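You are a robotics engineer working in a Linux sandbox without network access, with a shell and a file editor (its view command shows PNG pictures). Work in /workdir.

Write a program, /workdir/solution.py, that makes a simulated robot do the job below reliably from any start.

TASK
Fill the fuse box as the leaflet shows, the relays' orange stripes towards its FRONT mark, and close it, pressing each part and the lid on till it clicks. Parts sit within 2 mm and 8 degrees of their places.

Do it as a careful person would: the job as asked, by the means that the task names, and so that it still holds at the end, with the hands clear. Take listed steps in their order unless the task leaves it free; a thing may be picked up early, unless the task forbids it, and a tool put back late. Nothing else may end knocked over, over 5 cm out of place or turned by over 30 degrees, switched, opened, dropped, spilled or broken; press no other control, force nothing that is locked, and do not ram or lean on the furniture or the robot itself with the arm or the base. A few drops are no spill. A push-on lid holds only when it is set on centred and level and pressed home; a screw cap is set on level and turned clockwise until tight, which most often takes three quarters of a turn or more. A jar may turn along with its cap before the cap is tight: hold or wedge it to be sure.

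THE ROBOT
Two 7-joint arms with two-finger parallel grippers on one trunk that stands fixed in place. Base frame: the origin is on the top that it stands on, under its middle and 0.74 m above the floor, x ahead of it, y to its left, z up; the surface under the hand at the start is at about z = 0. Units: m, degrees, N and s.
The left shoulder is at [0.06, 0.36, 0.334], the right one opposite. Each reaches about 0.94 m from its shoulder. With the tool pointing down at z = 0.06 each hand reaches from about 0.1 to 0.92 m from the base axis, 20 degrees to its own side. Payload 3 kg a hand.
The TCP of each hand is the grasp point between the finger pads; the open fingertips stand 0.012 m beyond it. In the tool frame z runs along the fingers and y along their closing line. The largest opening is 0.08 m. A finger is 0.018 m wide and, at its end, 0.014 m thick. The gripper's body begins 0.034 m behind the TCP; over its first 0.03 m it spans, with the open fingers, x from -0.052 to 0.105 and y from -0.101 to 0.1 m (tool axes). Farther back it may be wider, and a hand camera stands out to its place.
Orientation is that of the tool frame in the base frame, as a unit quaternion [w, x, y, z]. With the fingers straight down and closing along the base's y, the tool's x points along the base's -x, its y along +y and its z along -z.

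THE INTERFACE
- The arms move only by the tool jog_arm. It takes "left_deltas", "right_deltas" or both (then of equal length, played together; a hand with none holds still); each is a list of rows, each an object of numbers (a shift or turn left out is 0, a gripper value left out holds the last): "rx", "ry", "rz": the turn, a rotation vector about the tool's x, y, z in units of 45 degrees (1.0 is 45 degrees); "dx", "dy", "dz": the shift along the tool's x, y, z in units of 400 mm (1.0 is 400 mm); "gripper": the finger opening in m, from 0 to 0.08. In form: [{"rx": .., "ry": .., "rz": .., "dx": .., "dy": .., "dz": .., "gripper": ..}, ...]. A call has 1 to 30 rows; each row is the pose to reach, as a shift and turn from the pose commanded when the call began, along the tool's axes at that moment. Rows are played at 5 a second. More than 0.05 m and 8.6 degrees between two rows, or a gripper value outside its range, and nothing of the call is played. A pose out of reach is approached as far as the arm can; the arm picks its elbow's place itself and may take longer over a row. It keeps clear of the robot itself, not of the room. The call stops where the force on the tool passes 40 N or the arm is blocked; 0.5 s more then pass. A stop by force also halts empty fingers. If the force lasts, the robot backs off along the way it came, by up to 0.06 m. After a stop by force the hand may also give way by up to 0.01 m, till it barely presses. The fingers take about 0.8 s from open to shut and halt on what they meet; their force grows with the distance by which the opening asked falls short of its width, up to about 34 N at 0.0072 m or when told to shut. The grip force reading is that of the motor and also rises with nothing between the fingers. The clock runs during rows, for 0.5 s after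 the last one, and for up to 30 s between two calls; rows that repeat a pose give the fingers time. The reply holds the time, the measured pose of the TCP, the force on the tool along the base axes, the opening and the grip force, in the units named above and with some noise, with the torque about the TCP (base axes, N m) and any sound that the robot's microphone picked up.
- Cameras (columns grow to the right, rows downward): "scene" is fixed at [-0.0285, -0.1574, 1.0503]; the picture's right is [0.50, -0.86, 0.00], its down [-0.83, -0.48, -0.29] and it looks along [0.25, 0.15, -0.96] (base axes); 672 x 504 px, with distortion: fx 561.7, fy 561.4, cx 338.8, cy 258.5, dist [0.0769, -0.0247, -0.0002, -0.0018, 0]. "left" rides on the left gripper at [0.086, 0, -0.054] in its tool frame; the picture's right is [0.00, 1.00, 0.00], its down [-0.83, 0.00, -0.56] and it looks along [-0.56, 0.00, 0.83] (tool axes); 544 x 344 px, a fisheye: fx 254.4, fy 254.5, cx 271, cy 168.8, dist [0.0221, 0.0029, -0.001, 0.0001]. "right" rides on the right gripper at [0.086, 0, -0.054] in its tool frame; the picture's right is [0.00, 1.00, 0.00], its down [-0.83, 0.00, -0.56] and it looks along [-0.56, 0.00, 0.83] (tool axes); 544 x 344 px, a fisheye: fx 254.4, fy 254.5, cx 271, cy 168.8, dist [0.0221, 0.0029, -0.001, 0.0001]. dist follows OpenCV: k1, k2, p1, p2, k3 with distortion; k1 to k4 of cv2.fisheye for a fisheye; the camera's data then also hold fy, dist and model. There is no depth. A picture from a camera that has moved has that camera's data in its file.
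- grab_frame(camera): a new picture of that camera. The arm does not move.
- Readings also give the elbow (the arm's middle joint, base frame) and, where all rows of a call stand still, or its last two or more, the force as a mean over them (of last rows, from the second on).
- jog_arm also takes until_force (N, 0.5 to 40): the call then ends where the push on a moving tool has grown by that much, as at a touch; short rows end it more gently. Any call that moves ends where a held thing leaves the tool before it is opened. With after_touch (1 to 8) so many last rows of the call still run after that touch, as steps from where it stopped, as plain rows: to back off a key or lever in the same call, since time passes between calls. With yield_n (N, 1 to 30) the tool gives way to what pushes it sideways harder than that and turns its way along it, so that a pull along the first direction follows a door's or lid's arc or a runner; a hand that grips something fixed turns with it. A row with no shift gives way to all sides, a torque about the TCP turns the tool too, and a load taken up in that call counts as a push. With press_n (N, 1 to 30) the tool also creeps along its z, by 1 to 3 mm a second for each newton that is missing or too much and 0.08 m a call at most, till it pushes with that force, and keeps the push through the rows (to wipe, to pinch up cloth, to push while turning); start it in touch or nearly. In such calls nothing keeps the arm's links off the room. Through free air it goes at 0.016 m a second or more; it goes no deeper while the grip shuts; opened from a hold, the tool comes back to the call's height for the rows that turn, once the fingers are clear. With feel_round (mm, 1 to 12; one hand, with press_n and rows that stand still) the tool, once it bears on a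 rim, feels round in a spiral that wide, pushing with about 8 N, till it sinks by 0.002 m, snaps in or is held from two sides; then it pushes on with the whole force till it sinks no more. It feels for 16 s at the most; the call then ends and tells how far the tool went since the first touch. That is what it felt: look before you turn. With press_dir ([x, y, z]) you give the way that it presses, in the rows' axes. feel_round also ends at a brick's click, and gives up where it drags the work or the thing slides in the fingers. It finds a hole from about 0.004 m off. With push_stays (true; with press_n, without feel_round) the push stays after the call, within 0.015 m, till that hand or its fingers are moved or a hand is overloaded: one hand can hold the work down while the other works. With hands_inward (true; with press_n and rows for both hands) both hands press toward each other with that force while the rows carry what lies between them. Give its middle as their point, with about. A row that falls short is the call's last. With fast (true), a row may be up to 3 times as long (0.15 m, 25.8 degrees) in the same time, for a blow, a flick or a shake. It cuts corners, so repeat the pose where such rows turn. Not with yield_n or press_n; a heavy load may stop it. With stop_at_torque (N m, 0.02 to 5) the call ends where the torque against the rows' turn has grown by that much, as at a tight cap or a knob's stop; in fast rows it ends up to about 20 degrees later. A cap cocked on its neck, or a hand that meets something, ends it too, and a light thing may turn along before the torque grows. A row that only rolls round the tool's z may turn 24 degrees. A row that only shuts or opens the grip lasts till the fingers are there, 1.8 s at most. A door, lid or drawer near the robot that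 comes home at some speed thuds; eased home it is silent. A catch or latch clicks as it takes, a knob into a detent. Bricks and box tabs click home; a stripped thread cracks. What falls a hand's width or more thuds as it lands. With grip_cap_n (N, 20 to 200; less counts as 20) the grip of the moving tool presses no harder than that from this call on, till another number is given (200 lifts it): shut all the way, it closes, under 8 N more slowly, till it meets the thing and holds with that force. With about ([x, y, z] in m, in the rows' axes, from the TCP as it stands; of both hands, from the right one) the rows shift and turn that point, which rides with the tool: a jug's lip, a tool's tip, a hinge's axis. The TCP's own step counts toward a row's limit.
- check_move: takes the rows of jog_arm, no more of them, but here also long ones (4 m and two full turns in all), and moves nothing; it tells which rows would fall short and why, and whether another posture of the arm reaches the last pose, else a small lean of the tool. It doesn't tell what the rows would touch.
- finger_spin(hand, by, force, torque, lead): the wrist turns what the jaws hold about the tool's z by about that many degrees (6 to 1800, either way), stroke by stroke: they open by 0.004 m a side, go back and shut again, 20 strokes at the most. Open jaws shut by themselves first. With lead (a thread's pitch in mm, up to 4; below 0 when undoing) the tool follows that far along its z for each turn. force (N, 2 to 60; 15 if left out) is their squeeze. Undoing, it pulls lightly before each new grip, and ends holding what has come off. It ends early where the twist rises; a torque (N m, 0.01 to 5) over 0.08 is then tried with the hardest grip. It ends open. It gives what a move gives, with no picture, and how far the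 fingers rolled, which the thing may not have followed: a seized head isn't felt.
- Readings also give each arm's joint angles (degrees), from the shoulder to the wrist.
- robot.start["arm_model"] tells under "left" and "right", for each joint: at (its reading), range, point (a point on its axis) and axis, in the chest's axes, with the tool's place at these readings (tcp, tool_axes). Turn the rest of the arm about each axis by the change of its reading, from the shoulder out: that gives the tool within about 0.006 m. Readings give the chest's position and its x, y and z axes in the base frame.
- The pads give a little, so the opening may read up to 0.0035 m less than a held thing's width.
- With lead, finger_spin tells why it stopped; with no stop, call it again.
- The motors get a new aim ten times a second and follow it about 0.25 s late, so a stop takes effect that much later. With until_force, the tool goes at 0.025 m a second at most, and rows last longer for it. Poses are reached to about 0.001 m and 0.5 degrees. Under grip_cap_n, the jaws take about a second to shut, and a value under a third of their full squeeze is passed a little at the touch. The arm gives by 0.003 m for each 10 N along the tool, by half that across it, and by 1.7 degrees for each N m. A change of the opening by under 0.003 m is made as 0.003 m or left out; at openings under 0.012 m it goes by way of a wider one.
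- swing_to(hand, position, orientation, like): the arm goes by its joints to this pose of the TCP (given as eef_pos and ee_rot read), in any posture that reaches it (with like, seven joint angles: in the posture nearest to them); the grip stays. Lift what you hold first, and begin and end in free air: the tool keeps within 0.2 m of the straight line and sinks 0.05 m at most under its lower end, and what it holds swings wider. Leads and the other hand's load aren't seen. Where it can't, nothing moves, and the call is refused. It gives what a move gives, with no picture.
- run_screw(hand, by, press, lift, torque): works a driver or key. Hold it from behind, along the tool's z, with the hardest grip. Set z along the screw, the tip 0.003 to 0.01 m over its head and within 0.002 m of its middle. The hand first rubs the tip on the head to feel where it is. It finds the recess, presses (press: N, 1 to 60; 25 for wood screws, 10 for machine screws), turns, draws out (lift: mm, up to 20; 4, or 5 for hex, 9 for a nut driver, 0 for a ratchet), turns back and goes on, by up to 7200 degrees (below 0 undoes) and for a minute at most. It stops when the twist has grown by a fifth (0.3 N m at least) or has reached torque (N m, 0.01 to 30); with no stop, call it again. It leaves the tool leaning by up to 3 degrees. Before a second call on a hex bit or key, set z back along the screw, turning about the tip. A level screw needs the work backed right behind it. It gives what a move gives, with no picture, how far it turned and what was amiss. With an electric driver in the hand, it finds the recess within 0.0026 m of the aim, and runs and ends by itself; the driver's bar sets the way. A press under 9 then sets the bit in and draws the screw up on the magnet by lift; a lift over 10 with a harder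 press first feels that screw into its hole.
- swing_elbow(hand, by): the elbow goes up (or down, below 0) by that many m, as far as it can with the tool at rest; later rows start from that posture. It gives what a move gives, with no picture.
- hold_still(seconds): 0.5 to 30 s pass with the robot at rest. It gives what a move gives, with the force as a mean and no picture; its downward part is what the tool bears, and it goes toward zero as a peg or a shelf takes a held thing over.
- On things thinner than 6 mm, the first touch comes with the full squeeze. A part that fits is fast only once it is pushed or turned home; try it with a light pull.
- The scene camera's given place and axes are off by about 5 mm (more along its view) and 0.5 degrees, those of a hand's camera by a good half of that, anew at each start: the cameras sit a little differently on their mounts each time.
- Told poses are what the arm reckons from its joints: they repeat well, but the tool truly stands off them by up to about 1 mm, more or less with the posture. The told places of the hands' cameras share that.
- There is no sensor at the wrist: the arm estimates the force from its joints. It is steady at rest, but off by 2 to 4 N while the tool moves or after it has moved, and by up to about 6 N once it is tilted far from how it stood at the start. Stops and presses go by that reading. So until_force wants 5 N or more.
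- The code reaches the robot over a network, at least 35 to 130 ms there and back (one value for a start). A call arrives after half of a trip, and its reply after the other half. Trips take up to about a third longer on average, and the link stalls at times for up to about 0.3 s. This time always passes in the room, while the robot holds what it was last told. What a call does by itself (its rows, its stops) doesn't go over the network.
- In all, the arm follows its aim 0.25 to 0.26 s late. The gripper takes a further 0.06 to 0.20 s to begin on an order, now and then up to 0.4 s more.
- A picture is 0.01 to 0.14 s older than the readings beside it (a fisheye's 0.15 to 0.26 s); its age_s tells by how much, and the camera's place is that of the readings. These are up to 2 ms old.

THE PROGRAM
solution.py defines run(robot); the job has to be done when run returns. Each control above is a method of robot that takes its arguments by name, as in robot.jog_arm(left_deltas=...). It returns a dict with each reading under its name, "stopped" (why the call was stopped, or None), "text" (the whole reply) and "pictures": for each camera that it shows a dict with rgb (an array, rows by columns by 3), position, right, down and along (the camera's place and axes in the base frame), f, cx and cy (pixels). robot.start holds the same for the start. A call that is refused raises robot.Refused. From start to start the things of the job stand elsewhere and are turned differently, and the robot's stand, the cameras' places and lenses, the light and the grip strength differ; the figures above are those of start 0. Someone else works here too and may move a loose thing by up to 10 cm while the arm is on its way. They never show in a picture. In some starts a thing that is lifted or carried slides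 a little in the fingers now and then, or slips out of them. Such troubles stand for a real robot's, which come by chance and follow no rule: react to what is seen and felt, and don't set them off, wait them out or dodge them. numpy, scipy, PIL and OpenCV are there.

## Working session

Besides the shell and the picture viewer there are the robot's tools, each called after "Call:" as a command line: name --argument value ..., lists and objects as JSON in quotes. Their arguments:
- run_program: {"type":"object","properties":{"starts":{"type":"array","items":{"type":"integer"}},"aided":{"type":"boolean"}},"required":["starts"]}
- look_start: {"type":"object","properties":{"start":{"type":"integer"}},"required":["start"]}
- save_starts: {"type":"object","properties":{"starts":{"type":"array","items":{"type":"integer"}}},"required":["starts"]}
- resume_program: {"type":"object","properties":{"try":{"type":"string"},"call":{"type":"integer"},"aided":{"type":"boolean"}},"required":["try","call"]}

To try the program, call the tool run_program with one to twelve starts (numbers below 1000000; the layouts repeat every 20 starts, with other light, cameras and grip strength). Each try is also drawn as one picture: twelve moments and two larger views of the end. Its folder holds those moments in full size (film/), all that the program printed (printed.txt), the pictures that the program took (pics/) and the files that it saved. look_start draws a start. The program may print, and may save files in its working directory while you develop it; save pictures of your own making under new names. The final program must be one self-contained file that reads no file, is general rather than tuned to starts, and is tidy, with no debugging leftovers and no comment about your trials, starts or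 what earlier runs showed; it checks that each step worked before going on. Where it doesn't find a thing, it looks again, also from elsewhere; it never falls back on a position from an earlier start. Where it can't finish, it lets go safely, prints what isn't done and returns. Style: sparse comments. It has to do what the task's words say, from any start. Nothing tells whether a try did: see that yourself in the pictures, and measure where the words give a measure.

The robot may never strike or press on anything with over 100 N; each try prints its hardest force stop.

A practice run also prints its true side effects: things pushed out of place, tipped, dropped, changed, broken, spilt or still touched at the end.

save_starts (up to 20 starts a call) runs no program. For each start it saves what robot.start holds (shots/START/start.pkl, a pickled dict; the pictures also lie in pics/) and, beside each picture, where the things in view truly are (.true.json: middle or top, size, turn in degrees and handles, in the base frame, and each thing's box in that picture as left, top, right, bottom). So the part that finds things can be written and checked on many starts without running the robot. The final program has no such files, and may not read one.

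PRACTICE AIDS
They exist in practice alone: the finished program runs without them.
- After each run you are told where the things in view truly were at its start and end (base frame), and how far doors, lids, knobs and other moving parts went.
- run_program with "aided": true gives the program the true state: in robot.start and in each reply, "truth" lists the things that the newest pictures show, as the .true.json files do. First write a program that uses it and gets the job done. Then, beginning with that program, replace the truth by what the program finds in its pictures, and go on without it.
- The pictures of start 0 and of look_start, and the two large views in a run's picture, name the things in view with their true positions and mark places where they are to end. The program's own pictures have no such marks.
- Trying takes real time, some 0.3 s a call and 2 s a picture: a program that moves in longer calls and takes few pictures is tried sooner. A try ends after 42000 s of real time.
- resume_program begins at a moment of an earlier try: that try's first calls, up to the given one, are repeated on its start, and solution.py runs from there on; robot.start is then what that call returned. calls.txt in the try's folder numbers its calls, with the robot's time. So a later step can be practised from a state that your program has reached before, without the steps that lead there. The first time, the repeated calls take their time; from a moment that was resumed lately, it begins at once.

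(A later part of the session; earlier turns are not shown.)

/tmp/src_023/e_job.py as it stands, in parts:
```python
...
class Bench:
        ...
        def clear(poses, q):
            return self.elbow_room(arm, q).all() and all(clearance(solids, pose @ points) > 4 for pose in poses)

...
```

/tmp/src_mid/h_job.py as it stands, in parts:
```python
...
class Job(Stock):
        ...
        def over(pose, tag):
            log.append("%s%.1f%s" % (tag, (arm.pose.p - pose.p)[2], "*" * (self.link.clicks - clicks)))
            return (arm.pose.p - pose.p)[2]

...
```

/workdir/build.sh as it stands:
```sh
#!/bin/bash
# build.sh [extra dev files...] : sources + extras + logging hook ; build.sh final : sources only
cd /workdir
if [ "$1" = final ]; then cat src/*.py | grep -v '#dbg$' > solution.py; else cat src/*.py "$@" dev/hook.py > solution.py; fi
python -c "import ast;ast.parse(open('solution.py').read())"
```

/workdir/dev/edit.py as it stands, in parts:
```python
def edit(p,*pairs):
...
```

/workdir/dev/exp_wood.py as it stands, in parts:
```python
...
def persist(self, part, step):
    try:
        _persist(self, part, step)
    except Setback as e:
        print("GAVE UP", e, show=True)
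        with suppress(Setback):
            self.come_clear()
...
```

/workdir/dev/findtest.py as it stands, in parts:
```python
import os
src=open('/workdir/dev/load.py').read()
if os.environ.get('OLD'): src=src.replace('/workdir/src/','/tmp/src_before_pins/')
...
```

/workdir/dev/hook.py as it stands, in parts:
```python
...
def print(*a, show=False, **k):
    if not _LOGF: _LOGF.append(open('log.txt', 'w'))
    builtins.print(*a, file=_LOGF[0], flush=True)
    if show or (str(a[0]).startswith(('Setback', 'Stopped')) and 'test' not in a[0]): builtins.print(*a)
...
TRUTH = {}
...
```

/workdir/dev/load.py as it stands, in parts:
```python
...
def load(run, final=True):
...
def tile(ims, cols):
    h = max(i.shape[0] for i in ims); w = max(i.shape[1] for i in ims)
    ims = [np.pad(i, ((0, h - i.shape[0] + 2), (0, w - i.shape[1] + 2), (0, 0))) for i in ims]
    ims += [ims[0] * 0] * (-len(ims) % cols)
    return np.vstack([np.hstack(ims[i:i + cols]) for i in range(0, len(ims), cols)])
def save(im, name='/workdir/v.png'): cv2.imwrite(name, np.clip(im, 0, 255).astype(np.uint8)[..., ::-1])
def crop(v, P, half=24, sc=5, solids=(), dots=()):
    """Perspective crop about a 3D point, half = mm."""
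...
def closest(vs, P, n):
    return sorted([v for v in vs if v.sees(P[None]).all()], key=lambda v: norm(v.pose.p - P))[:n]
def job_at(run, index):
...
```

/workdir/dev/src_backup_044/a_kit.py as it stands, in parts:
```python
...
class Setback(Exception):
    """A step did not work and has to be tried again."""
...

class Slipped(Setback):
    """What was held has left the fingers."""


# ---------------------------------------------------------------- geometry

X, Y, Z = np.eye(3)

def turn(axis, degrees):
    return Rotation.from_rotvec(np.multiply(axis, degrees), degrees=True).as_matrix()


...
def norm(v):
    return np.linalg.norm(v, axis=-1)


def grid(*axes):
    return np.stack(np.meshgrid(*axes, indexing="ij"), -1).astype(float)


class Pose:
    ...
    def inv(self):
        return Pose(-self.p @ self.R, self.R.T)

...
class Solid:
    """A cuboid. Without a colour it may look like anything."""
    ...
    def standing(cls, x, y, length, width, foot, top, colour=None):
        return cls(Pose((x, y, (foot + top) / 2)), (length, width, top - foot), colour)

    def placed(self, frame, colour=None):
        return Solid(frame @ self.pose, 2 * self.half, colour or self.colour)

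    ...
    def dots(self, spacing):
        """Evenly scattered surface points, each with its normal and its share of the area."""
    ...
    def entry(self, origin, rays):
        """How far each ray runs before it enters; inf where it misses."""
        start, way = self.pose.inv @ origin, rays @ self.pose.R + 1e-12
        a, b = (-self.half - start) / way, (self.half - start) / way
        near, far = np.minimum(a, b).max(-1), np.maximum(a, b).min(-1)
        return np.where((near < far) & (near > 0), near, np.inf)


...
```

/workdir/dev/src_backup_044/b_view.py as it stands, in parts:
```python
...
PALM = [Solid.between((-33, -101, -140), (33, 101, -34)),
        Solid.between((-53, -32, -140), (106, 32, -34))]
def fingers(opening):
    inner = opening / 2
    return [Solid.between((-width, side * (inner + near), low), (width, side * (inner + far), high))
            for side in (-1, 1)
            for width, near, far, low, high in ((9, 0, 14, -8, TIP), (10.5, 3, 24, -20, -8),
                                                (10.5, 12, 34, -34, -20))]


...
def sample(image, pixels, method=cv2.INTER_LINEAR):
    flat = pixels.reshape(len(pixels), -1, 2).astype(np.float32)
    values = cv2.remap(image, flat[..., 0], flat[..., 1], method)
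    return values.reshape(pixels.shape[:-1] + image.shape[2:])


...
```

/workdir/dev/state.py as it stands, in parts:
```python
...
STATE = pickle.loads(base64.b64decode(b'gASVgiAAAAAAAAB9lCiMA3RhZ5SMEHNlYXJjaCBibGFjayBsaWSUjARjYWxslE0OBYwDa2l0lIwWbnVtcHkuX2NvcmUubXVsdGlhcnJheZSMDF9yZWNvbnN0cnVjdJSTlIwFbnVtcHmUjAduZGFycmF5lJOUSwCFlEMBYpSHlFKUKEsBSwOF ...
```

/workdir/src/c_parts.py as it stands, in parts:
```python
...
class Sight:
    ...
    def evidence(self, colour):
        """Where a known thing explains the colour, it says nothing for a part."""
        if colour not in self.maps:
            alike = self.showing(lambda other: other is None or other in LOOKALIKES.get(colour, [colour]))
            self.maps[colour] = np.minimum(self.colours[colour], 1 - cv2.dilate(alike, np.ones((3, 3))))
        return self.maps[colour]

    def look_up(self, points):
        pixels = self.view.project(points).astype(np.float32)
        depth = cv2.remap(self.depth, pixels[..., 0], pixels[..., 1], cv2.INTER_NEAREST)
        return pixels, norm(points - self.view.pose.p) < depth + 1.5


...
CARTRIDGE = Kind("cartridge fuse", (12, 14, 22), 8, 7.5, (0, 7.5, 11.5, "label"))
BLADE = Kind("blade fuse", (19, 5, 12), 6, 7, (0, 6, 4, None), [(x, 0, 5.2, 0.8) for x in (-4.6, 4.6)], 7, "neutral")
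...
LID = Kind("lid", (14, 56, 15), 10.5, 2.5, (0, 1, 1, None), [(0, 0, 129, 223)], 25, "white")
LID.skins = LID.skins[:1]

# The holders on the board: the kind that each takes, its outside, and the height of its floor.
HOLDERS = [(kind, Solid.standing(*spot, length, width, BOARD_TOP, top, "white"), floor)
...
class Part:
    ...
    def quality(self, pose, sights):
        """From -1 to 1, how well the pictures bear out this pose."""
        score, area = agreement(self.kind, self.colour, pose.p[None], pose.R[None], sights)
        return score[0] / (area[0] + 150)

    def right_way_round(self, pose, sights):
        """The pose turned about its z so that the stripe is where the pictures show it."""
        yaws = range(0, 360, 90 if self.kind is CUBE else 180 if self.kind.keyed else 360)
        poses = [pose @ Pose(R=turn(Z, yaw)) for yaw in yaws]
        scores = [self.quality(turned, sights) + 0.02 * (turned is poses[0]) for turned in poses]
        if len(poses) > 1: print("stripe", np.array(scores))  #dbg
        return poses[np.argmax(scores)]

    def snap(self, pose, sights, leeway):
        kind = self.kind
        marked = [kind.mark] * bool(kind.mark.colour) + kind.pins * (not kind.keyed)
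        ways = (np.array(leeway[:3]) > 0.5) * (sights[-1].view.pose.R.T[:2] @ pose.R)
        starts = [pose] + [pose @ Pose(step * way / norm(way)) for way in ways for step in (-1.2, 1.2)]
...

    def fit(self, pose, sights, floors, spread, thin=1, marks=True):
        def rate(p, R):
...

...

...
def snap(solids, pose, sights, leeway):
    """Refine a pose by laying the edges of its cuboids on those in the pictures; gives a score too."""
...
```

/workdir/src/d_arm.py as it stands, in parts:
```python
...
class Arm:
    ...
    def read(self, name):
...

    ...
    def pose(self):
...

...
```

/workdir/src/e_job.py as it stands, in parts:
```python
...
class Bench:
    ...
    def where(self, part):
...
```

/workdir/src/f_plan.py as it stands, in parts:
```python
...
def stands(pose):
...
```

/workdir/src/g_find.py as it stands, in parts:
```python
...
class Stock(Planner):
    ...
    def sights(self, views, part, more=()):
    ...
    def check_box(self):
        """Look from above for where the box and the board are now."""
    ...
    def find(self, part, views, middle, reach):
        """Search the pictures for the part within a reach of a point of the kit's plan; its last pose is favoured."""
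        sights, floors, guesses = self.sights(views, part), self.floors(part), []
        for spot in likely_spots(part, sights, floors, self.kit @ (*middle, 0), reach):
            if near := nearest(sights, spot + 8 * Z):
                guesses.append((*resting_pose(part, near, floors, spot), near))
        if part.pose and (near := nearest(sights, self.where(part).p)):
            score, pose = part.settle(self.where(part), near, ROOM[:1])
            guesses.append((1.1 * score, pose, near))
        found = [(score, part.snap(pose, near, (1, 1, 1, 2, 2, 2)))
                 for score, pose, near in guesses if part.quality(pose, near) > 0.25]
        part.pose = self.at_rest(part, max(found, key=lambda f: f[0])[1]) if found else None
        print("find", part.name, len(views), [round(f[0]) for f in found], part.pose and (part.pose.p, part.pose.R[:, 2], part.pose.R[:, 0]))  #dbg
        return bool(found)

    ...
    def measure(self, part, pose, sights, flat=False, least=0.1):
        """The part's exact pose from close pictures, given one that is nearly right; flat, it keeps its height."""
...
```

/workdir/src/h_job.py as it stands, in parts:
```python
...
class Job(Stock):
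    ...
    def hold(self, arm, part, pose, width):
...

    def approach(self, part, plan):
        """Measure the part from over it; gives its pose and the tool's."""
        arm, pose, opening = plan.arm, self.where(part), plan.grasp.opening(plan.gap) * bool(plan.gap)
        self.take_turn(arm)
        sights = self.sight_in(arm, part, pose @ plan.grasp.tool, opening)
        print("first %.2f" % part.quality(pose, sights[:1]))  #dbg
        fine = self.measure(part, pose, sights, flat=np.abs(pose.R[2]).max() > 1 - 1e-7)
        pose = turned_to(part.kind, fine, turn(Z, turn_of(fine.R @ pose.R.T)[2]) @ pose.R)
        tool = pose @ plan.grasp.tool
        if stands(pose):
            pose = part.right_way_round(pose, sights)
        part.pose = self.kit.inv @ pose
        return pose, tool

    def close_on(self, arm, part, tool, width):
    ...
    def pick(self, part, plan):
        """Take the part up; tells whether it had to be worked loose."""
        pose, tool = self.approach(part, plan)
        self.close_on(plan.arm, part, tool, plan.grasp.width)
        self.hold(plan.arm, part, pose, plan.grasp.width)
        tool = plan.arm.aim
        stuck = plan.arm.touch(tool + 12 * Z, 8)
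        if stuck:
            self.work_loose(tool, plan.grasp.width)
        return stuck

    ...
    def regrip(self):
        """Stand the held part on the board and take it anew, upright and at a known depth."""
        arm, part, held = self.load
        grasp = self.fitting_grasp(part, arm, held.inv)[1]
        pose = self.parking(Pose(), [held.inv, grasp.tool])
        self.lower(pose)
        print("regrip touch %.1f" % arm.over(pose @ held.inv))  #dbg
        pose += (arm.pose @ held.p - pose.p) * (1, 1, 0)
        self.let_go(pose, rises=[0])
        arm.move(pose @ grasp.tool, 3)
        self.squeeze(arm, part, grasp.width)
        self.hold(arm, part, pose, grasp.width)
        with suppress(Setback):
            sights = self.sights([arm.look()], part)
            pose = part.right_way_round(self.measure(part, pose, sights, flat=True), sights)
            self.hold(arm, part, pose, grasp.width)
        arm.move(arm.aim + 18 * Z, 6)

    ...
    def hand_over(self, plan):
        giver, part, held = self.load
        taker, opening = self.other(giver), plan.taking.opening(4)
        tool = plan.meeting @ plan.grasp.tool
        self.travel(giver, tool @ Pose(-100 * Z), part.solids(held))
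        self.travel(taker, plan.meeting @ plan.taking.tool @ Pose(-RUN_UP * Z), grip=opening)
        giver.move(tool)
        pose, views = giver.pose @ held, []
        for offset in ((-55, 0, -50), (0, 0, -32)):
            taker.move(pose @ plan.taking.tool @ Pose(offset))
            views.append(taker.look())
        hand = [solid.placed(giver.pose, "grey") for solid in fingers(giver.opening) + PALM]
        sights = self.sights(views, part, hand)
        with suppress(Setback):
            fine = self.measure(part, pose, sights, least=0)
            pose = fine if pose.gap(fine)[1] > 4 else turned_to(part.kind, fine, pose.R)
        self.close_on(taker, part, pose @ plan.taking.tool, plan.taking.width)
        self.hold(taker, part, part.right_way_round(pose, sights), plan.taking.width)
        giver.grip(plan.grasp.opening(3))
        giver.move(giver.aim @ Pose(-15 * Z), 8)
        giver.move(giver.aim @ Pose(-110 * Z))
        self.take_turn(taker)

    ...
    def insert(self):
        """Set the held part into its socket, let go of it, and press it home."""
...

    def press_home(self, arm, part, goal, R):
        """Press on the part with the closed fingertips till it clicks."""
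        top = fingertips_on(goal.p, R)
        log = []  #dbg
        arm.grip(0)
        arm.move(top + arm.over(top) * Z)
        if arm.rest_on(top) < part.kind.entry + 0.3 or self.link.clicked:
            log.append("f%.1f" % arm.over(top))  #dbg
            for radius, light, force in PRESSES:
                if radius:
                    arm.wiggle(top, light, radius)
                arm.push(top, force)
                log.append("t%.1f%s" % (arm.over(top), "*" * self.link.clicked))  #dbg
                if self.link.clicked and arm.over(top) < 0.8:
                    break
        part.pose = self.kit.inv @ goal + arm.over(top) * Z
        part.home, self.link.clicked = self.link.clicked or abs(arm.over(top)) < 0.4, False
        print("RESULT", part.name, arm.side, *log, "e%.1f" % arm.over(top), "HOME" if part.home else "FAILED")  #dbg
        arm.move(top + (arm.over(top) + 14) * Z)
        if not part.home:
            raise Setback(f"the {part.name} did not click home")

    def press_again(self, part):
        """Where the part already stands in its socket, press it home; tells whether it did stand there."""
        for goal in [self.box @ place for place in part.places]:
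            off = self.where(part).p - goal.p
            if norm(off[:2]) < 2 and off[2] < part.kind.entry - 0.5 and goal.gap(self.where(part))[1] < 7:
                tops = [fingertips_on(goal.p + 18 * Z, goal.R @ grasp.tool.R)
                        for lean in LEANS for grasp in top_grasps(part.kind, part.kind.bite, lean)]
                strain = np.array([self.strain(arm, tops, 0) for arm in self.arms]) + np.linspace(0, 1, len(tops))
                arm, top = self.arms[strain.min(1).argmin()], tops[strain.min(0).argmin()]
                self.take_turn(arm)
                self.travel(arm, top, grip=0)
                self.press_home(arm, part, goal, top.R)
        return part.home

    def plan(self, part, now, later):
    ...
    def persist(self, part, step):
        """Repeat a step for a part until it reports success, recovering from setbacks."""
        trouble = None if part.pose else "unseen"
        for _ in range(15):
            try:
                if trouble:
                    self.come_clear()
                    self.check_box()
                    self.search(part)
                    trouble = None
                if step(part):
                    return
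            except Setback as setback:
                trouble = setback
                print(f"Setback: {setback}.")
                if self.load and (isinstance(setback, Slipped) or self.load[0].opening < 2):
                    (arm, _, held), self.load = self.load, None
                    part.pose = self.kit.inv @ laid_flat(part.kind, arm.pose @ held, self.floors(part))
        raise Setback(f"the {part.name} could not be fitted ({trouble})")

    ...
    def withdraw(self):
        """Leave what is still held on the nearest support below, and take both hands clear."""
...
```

```bash
cd /workdir; awk '/CHECK 19 advance yellow/{f=1} f{print} /CHECK 22 /{exit}' runs/045_start430/log.txt | grep -vE "jog|swi" | cut -c1-150; awk '/CHECK 22 advance yellow/{f=1} f{print} /CHECK 28 /{exit}' runs/045_start430/log.txt | grep -E "view|CHECK" | tr '\n' ';'; cat > dev/x.py <<'EOF'
exec(open('dev/load.py').read())
L,vs=load('045_start430')
j=job_at('045_start430',22); p=j.parts[8]; P=j.where(p); c=P@p.kind.body.pose.p
call=L['states'][22]['call']; k=[v.index for v in vs if v.entry['call']<=call][-4:]
ims=[crop(vs[i],c,24,4,[p.kind.body.placed(P)]) for i in k+[k[-1]+1,k[-1]+2]]
rows=[]
for name in ('label','yellow'):
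  for i in k+[k[-1]+1,k[-1]+2]:
    v=vs[i]; s=j.sights([v],p)[0]; rgb=v.rgb; v.rgb=np.dstack([127+127*s.evidence(name)]*3).astype(np.float32); rows.append(crop(v,c,24,4)); v.rgb=rgb
g=j.box@p.place.p
late=closest([v for v in vs if v.entry['call']>440],g,6)
save(tile(ims+rows+[crop(v,g,24,4) for v in late],6))
EOF
python dev/x.py
```

```text
CHECK 19 advance yellow cartridge fuse call 336
PLAN yellow cartridge fuse fit right 1.0
  341 view 49
  344 view 50
first 0.18
measure yellow cartridge fuse flat q0.46 rough [-0.8  0.2 -0. ] [-0.  -0.   4.1] fine [-0.5 -0.3 -0. ] [-0.  0.  0.]
held [-0.33 -0.    5.01] [ 0.  0. 90.]
CHECK 20 insert call 348
  REFUSED a part slipped out of the fingers
Setback: a part slipped out of the fingers.
  354 view 51
box 19 [-0.09  1.11 -0.05] [-0.54  1.3  -0.05]
board [(260, array([-0.73,  1.39, -0.02])), (262, array([-0.73,  1.37, -0.02]))]
CHECK 21 search yellow cartridge fuse call 354
  357 view 52
  360 view 53
  367 view 54
  371 view 55
measure yellow cartridge fuse  q0.38 rough [ 1.1 -0.8  1.2] [ 0.4  1.2 -0.6] fine [ 0.6 -0.3 -0.8] [-1.6 -1.3 -0.4]
find yellow cartridge fuse 4 [1359, 973] (array([ 177.09, -229.02,   12.  ]), array([ 0.,  0., -1.]), array([ 1.  , -0.06, -0.  ]))
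CHECK 22 advance yellow cartridge fuse call 371
CHECK 22 advance yellow cartridge fuse call 371;  375 view 56;  378 view 57;CHECK 23 hand_over call 382;  391 view 58;  393 view 59;CHECK 24 regrip call 403;  411 view 60;CHECK 25 insert call 412;  417 view 61;CHECK 26 advance blue cartridge fuse call 438;  447 view 62;  450 view 63;CHECK 27 insert call 454;  460 view 64;CHECK 28 advance red cartridge fuse call 469;
```

View /workdir/v.png

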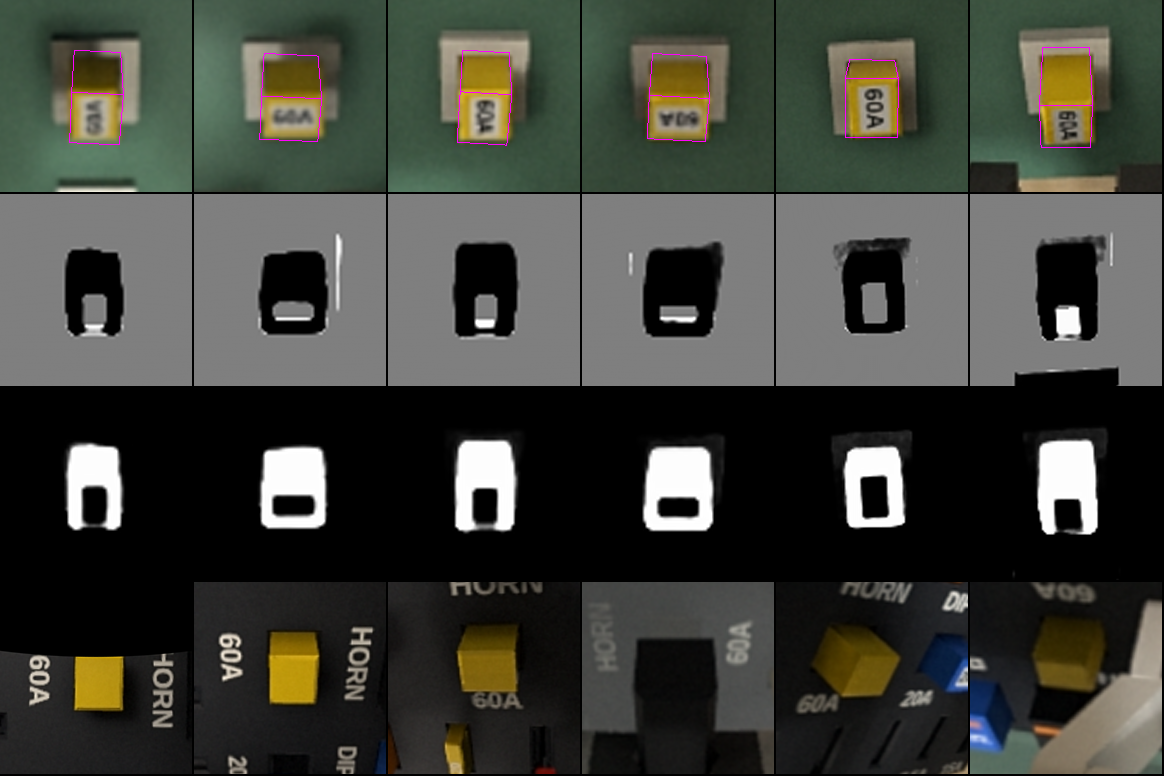

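```bash
cd /workdir; cat > dev/ends.py <<'EOF'
# collect (part, pose, views) samples of cartridges and lying parts from recorded runs
exec(open('/workdir/dev/load.py').read())
out=[]
for f in sorted(glob.glob('runs/0[34]*/log.pkl')):
    run=f.split('/')[1]
    try: L,vs=load(run)
    except Exception as e: print(run,'skip',repr(e)[:60]); continue
    if len(vs)!=len(L['views']) or 'states' not in L: print(run,'mismatch'); continue
    S=L['states']; n=0
    for i,s in enumerate(S):
        try: j=job_at(run,i)
        except Exception as e: break
        after=[v for v in vs if v.entry['call']>s['call']]; before=[v for v in vs if v.entry['call']<=s['call']]
        nxt=S[i+1]['call'] if i+1<len(S) else 1e9
        after=[v for v in after if v.entry['call']<=nxt]
        if s['tag'].startswith('advance'):
            names=s['tag'][8:]
            for p in j.parts:
                if p.name==names and p.pose and not p.home and (p.kind is CARTRIDGE or (p.kind is not LID and not stands(p.pose))) and len(after)>=2:
                    P=j.where(p)
                    if norm(after[1].tool.p-P.p)<60: out.append((run,i,'approach',j.parts.index(p),[v.index for v in after[:2]],(P.p,P.R))); n+=1
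        if s['tag']=='hand_over' and j.load and len(after)>=2 and i+1<len(S) and S[i+1]['tag']=='regrip':
            h=Pose(*S[i+1]['load'][2]); P=after[1].tool@Pose((0,0,32))@h
            out.append((run,i,'hand',S[i+1]['load'][1],[v.index for v in after[:2]],(P.p,P.R))); n+=1
        if s['tag']=='regrip' and len(after)>=1 and i+1<len(S) and S[i+1]['tag']=='insert':
            h=Pose(*S[i+1]['load'][2]); P=after[0].tool@h
            out.append((run,i+1,'regrip',S[i+1]['load'][1],[after[0].index],(P.p,P.R))); n+=1
    print(run,n,flush=True)
pickle.dump(out,open('dev/ends.pkl','wb'))
EOF
timeout 560 python dev/ends.py 2>&1 | tr '\n' ';'
```

```text
030_start303 27;030_start328 8;030_start342 9;031_start320 15;031_start348 13;031_start362 16;032_start329 8;032_start336 24;032_start338 38;033_start327 10;033_start358 19;033_start370 1;034_start321 20;034_start331 11;034_start332 20;034_start390 7;035_start390 skip IndexError('list index out of range');036_start390 skip IndexError('list index out of range');037_start332 skip IndexError('list index out of range');038_start332 skip IndexError('list index out of range');039_start339 6;039_start344 7;039_start346 7;039_start353 12;040_start339 skip IndexError('list index out of range');041_start339 skip IndexError('list index out of range');042_start359 19;042_start368 10;042_start380 14;042_start382 16;043_start367 25;043_start374 28;043_start385 25;043_start402 45;044_start374 0;045_start422 3;045_start430 10;045_start436 23;045_start438 18;046_start444 24;046_start445 19;
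```

```bash
cd /workdir; cat > dev/ends2.py <<'EOF'
exec(open('/workdir/dev/load.py').read())
import itertools
D=pickle.load(open('dev/ends.pkl','rb')); rows=[]
def flip(kind,P):
    c=kind.body.pose; ax=X if abs(P.R[2,0])>=abs(P.R[2,1]) else Y
    return P@c@Pose(R=turn(ax,180))@c.inv
INNER=Solid.standing(0,0,5,9,-0.01,0.01).dots(1); INNER=INNER[INNER[:,5]>0]
def face(p,P,sights):
    tot=w=0; sat=0
    for s in sights:
        rays=(P.inv@s.view.pose.p)-INNER[:,:3]; r=norm(rays)
        px,vis=s.look_up((P@INNER[:,:3])[None])
        wt=np.maximum(rays[:,2]/r-0.2,0)*INNER[:,6]*250**2/r**2*vis[0]
        tot+=wt@sample(s.colours[p.colour],px)[0]; w+=wt.sum()
    return tot,w
for run,g in itertools.groupby(D,key=lambda d:d[0]):
    L,vs=load(run)
    for _,i,what,k,idx,P in g:
        j=job_at(run,i); p=j.parts[k]; P=Pose(*P)
        if p.kind.keyed and what!='approach': continue
        if p.kind is BLADE and what=='regrip': continue
        more=[]
        if what=='hand':
            arm,_,h=j.load; T=P@h.inv; more=[s.placed(T,'grey') for s in fingers(14)+PALM]
        S=j.sights([vs[n] for n in idx],p,more)
        if what=='approach':
            try:
                print_=print; print=lambda *a,**k:None
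                P=j.measure(p,P,S,flat=True,least=-1)
            except Setback: print=print_; continue
            print=print_
        F=flip(p.kind,P)
        a,wa=face(p,P,S); b,wb=face(p,F,S)
        rows.append((run,i,what,p.name,int(stands(P)),idx,p.quality(P,S),p.quality(F,S),a,wa,b,wb,(P.p,P.R)))
pickle.dump(rows,open('dev/ends_rows.pkl','wb'))
EOF
timeout 570 python dev/ends2.py; cat > dev/x.py <<'EOF'
import pickle,numpy as np
R=pickle.load(open('/workdir/dev/ends_rows.pkl','rb'))
for what,st in (('approach',1),('approach',0),('hand',None),('regrip',None)):
    r=[x for x in R if 'cart' in x[3] and x[2]==what and (st is None or x[4]==st)]
    m=np.array([(x[10]-x[8])/(x[9]+x[11]+30) for x in r]); q=np.array([x[6]-x[7] for x in r])
    print(what,st,len(r),'ded',np.percentile(m,[0,5,25,50,100]).round(2),'qual',np.percentile(q,[0,5,25,50,100]).round(2))
    for n in np.argsort(m)[:5]: x=r[n]; print('   ',x[:4],x[5],'m%.2f q%.2f'%(m[n],q[n]),np.round(x[8:12]))
for kind in ('blade','micro','cube'):
  for what in ('approach','hand'):
    r=[x for x in R if kind in x[3] and x[2]==what]
    if not r: continue
    q=np.array([x[6]-x[7] for x in r]); print(kind,what,len(r),np.percentile(q,[0,5,10,25,50,100]).round(2))
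    for n in np.argsort(q)[:9 if kind=='blade' else 3]: x=r[n]; print('   ',x[:4],x[5],'%.2f %.2f'%x[6:8])
EOF
python dev/x.py
```

```text
approach 1 148 ded [0.71 0.84 0.89 0.9  0.91] qual [-0.07  0.04  0.11  0.18  0.59]
    ('031_start320', 20, 'approach', 'pink cartridge fuse') [53, 54] m0.71 q0.22 [-218.  277.    0.    0.]
    ('032_start329', 15, 'approach', 'pink cartridge fuse') [42, 43] m0.78 q0.17 [-242.  281.    0.    0.]
    ('042_start380', 20, 'approach', 'pink cartridge fuse') [54, 55] m0.79 q0.20 [-216.  245.    0.    0.]
    ('039_start339', 19, 'approach', 'yellow cartridge fuse') [52, 53] m0.79 q0.14 [-145.  153.    0.    0.]
    ('039_start344', 21, 'approach', 'blue cartridge fuse') [51, 52] m0.81 q0.22 [-201.  219.    0.    0.]
approach 0 38 ded [-0.9  -0.74  0.7   0.72  0.82] qual [-0.33 -0.14  0.35  0.38  0.63]
    ('032_start338', 45, 'approach', 'blue cartridge fuse') [136, 137] m-0.90 q-0.14 [   0.    0. -277.  278.]
    ('032_start338', 48, 'approach', 'blue cartridge fuse') [143, 144] m-0.78 q-0.04 [   0.    0. -204.  233.]
    ('046_start444', 20, 'approach', 'green cartridge fuse') [58, 59] m-0.73 q-0.17 [  0.   0. -81.  81.]
    ('045_start430', 22, 'approach', 'yellow cartridge fuse') [56, 57] m-0.72 q0.11 [   0.    0. -209.  261.]
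    ('046_start444', 19, 'approach', 'green cartridge fuse') [56, 57] m-0.70 q-0.33 [71. 71.  0.  0.]
hand None 28 ded [-0.89 -0.89  0.44  0.79  0.9 ] qual [-1.08 -0.98 -0.14  0.03  0.58]
    ('032_start338', 49, 'hand', 'blue cartridge fuse') [145, 146] m-0.89 q-1.08 [253. 253.   0.   0.]
    ('046_start444', 21, 'hand', 'green cartridge fuse') [60, 61] m-0.89 q-1.01 [240. 240.   0.   0.]
    ('045_start430', 23, 'hand', 'yellow cartridge fuse') [58, 59] m-0.89 q-0.94 [238. 239.   0.   0.]
    ('045_start430', 16, 'hand', 'pink cartridge fuse') [45, 46] m0.35 q-0.19 [-94. 239.   0.   0.]
    ('031_start362', 21, 'hand', 'pink cartridge fuse') [57, 58] m0.40 q-0.16 [-115.  257.    0.    0.]
regrip None 27 ded [-0.75 -0.6   0.69  0.74  0.78] qual [-0.57 -0.4   0.12  0.18  0.34]
    ('032_start338', 51, 'regrip', 'blue cartridge fuse') [147] m-0.75 q-0.48 [92. 92.  0.  0.]
    ('045_start430', 25, 'regrip', 'yellow cartridge fuse') [60] m-0.74 q-0.57 [87. 87.  0.  0.]
    ('046_start444', 23, 'regrip', 'green cartridge fuse') [62] m-0.26 q-0.21 [28. 77.  0.  0.]
    ('043_start385', 33, 'regrip', 'blue cartridge fuse') [85] m0.56 q-0.01 [-71.  98.   0.   0.]
    ('045_start430', 18, 'regrip', 'pink cartridge fuse') [47] m0.62 q0.05 [-77.  94.   0.   0.]
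blade approach 154 [-0.36 -0.14 -0.02  0.09  0.26  0.43]
    ('045_start438', 54, 'approach', 'orange blade fuse') [147, 148] 0.50 0.86
    ('045_start438', 48, 'approach', 'orange blade fuse') [126, 127] 0.52 0.86
    ('045_start438', 52, 'approach', 'orange blade fuse') [140, 141] 0.50 0.82
    ('045_start438', 50, 'approach', 'orange blade fuse') [133, 134] 0.50 0.83
    ('045_start438', 42, 'approach', 'orange blade fuse') [105, 106] 0.53 0.85
    ('045_start438', 46, 'approach', 'orange blade fuse') [119, 120] 0.52 0.84
    ('045_start438', 44, 'approach', 'orange blade fuse') [112, 113] 0.54 0.85
    ('032_start329', 27, 'approach', 'orange blade fuse') [60, 61] 0.36 0.59
    ('043_start385', 56, 'approach', 'red blade fuse') [137, 138] 0.28 0.37
blade hand 50 [-0.03 -0.02  0.    0.06  0.1   0.33]
    ('043_start402', 88, 'hand', 'orange blade fuse') [215, 216] 0.53 0.56
    ('033_start358', 51, 'hand', 'orange blade fuse') [119, 120] 0.35 0.38
    ('043_start402', 78, 'hand', 'red blade fuse') [192, 193] 0.50 0.53
    ('030_start328', 32, 'hand', 'blue blade fuse') [80, 81] 0.59 0.59
    ('045_start438', 35, 'hand', 'orange blade fuse') [84, 85] 0.57 0.58
    ('046_start445', 61, 'hand', 'orange blade fuse') [162, 163] 0.66 0.66
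    ('032_start329', 28, 'hand', 'orange blade fuse') [62, 63] 0.50 0.49
    ('043_start374', 52, 'hand', 'orange blade fuse') [134, 135] 0.01 -0.01
    ('043_start385', 57, 'hand', 'red blade fuse') [139, 140] 0.52 0.47
micro approach 15 [-0.02 -0.01 -0.01  0.04  0.09  0.18]
    ('030_start303', 18, 'approach', 'blue micro relay') [52, 53] 0.71 0.73
    ('030_start303', 15, 'approach', 'blue micro relay') [43, 44] 0.77 0.78
    ('034_start321', 13, 'approach', 'blue micro relay') [40, 41] 0.75 0.76
cube approach 17 [-0.02 -0.02  0.    0.07  0.11  0.29]
    ('033_start370', 5, 'approach', 'grey cube relay') [32, 33] -0.86 -0.84
    ('045_start422', 6, 'approach', 'black cube relay') [35, 36] 0.68 0.69
    ('043_start402', 6, 'approach', 'black cube relay') [35, 36] 0.58 0.57
```

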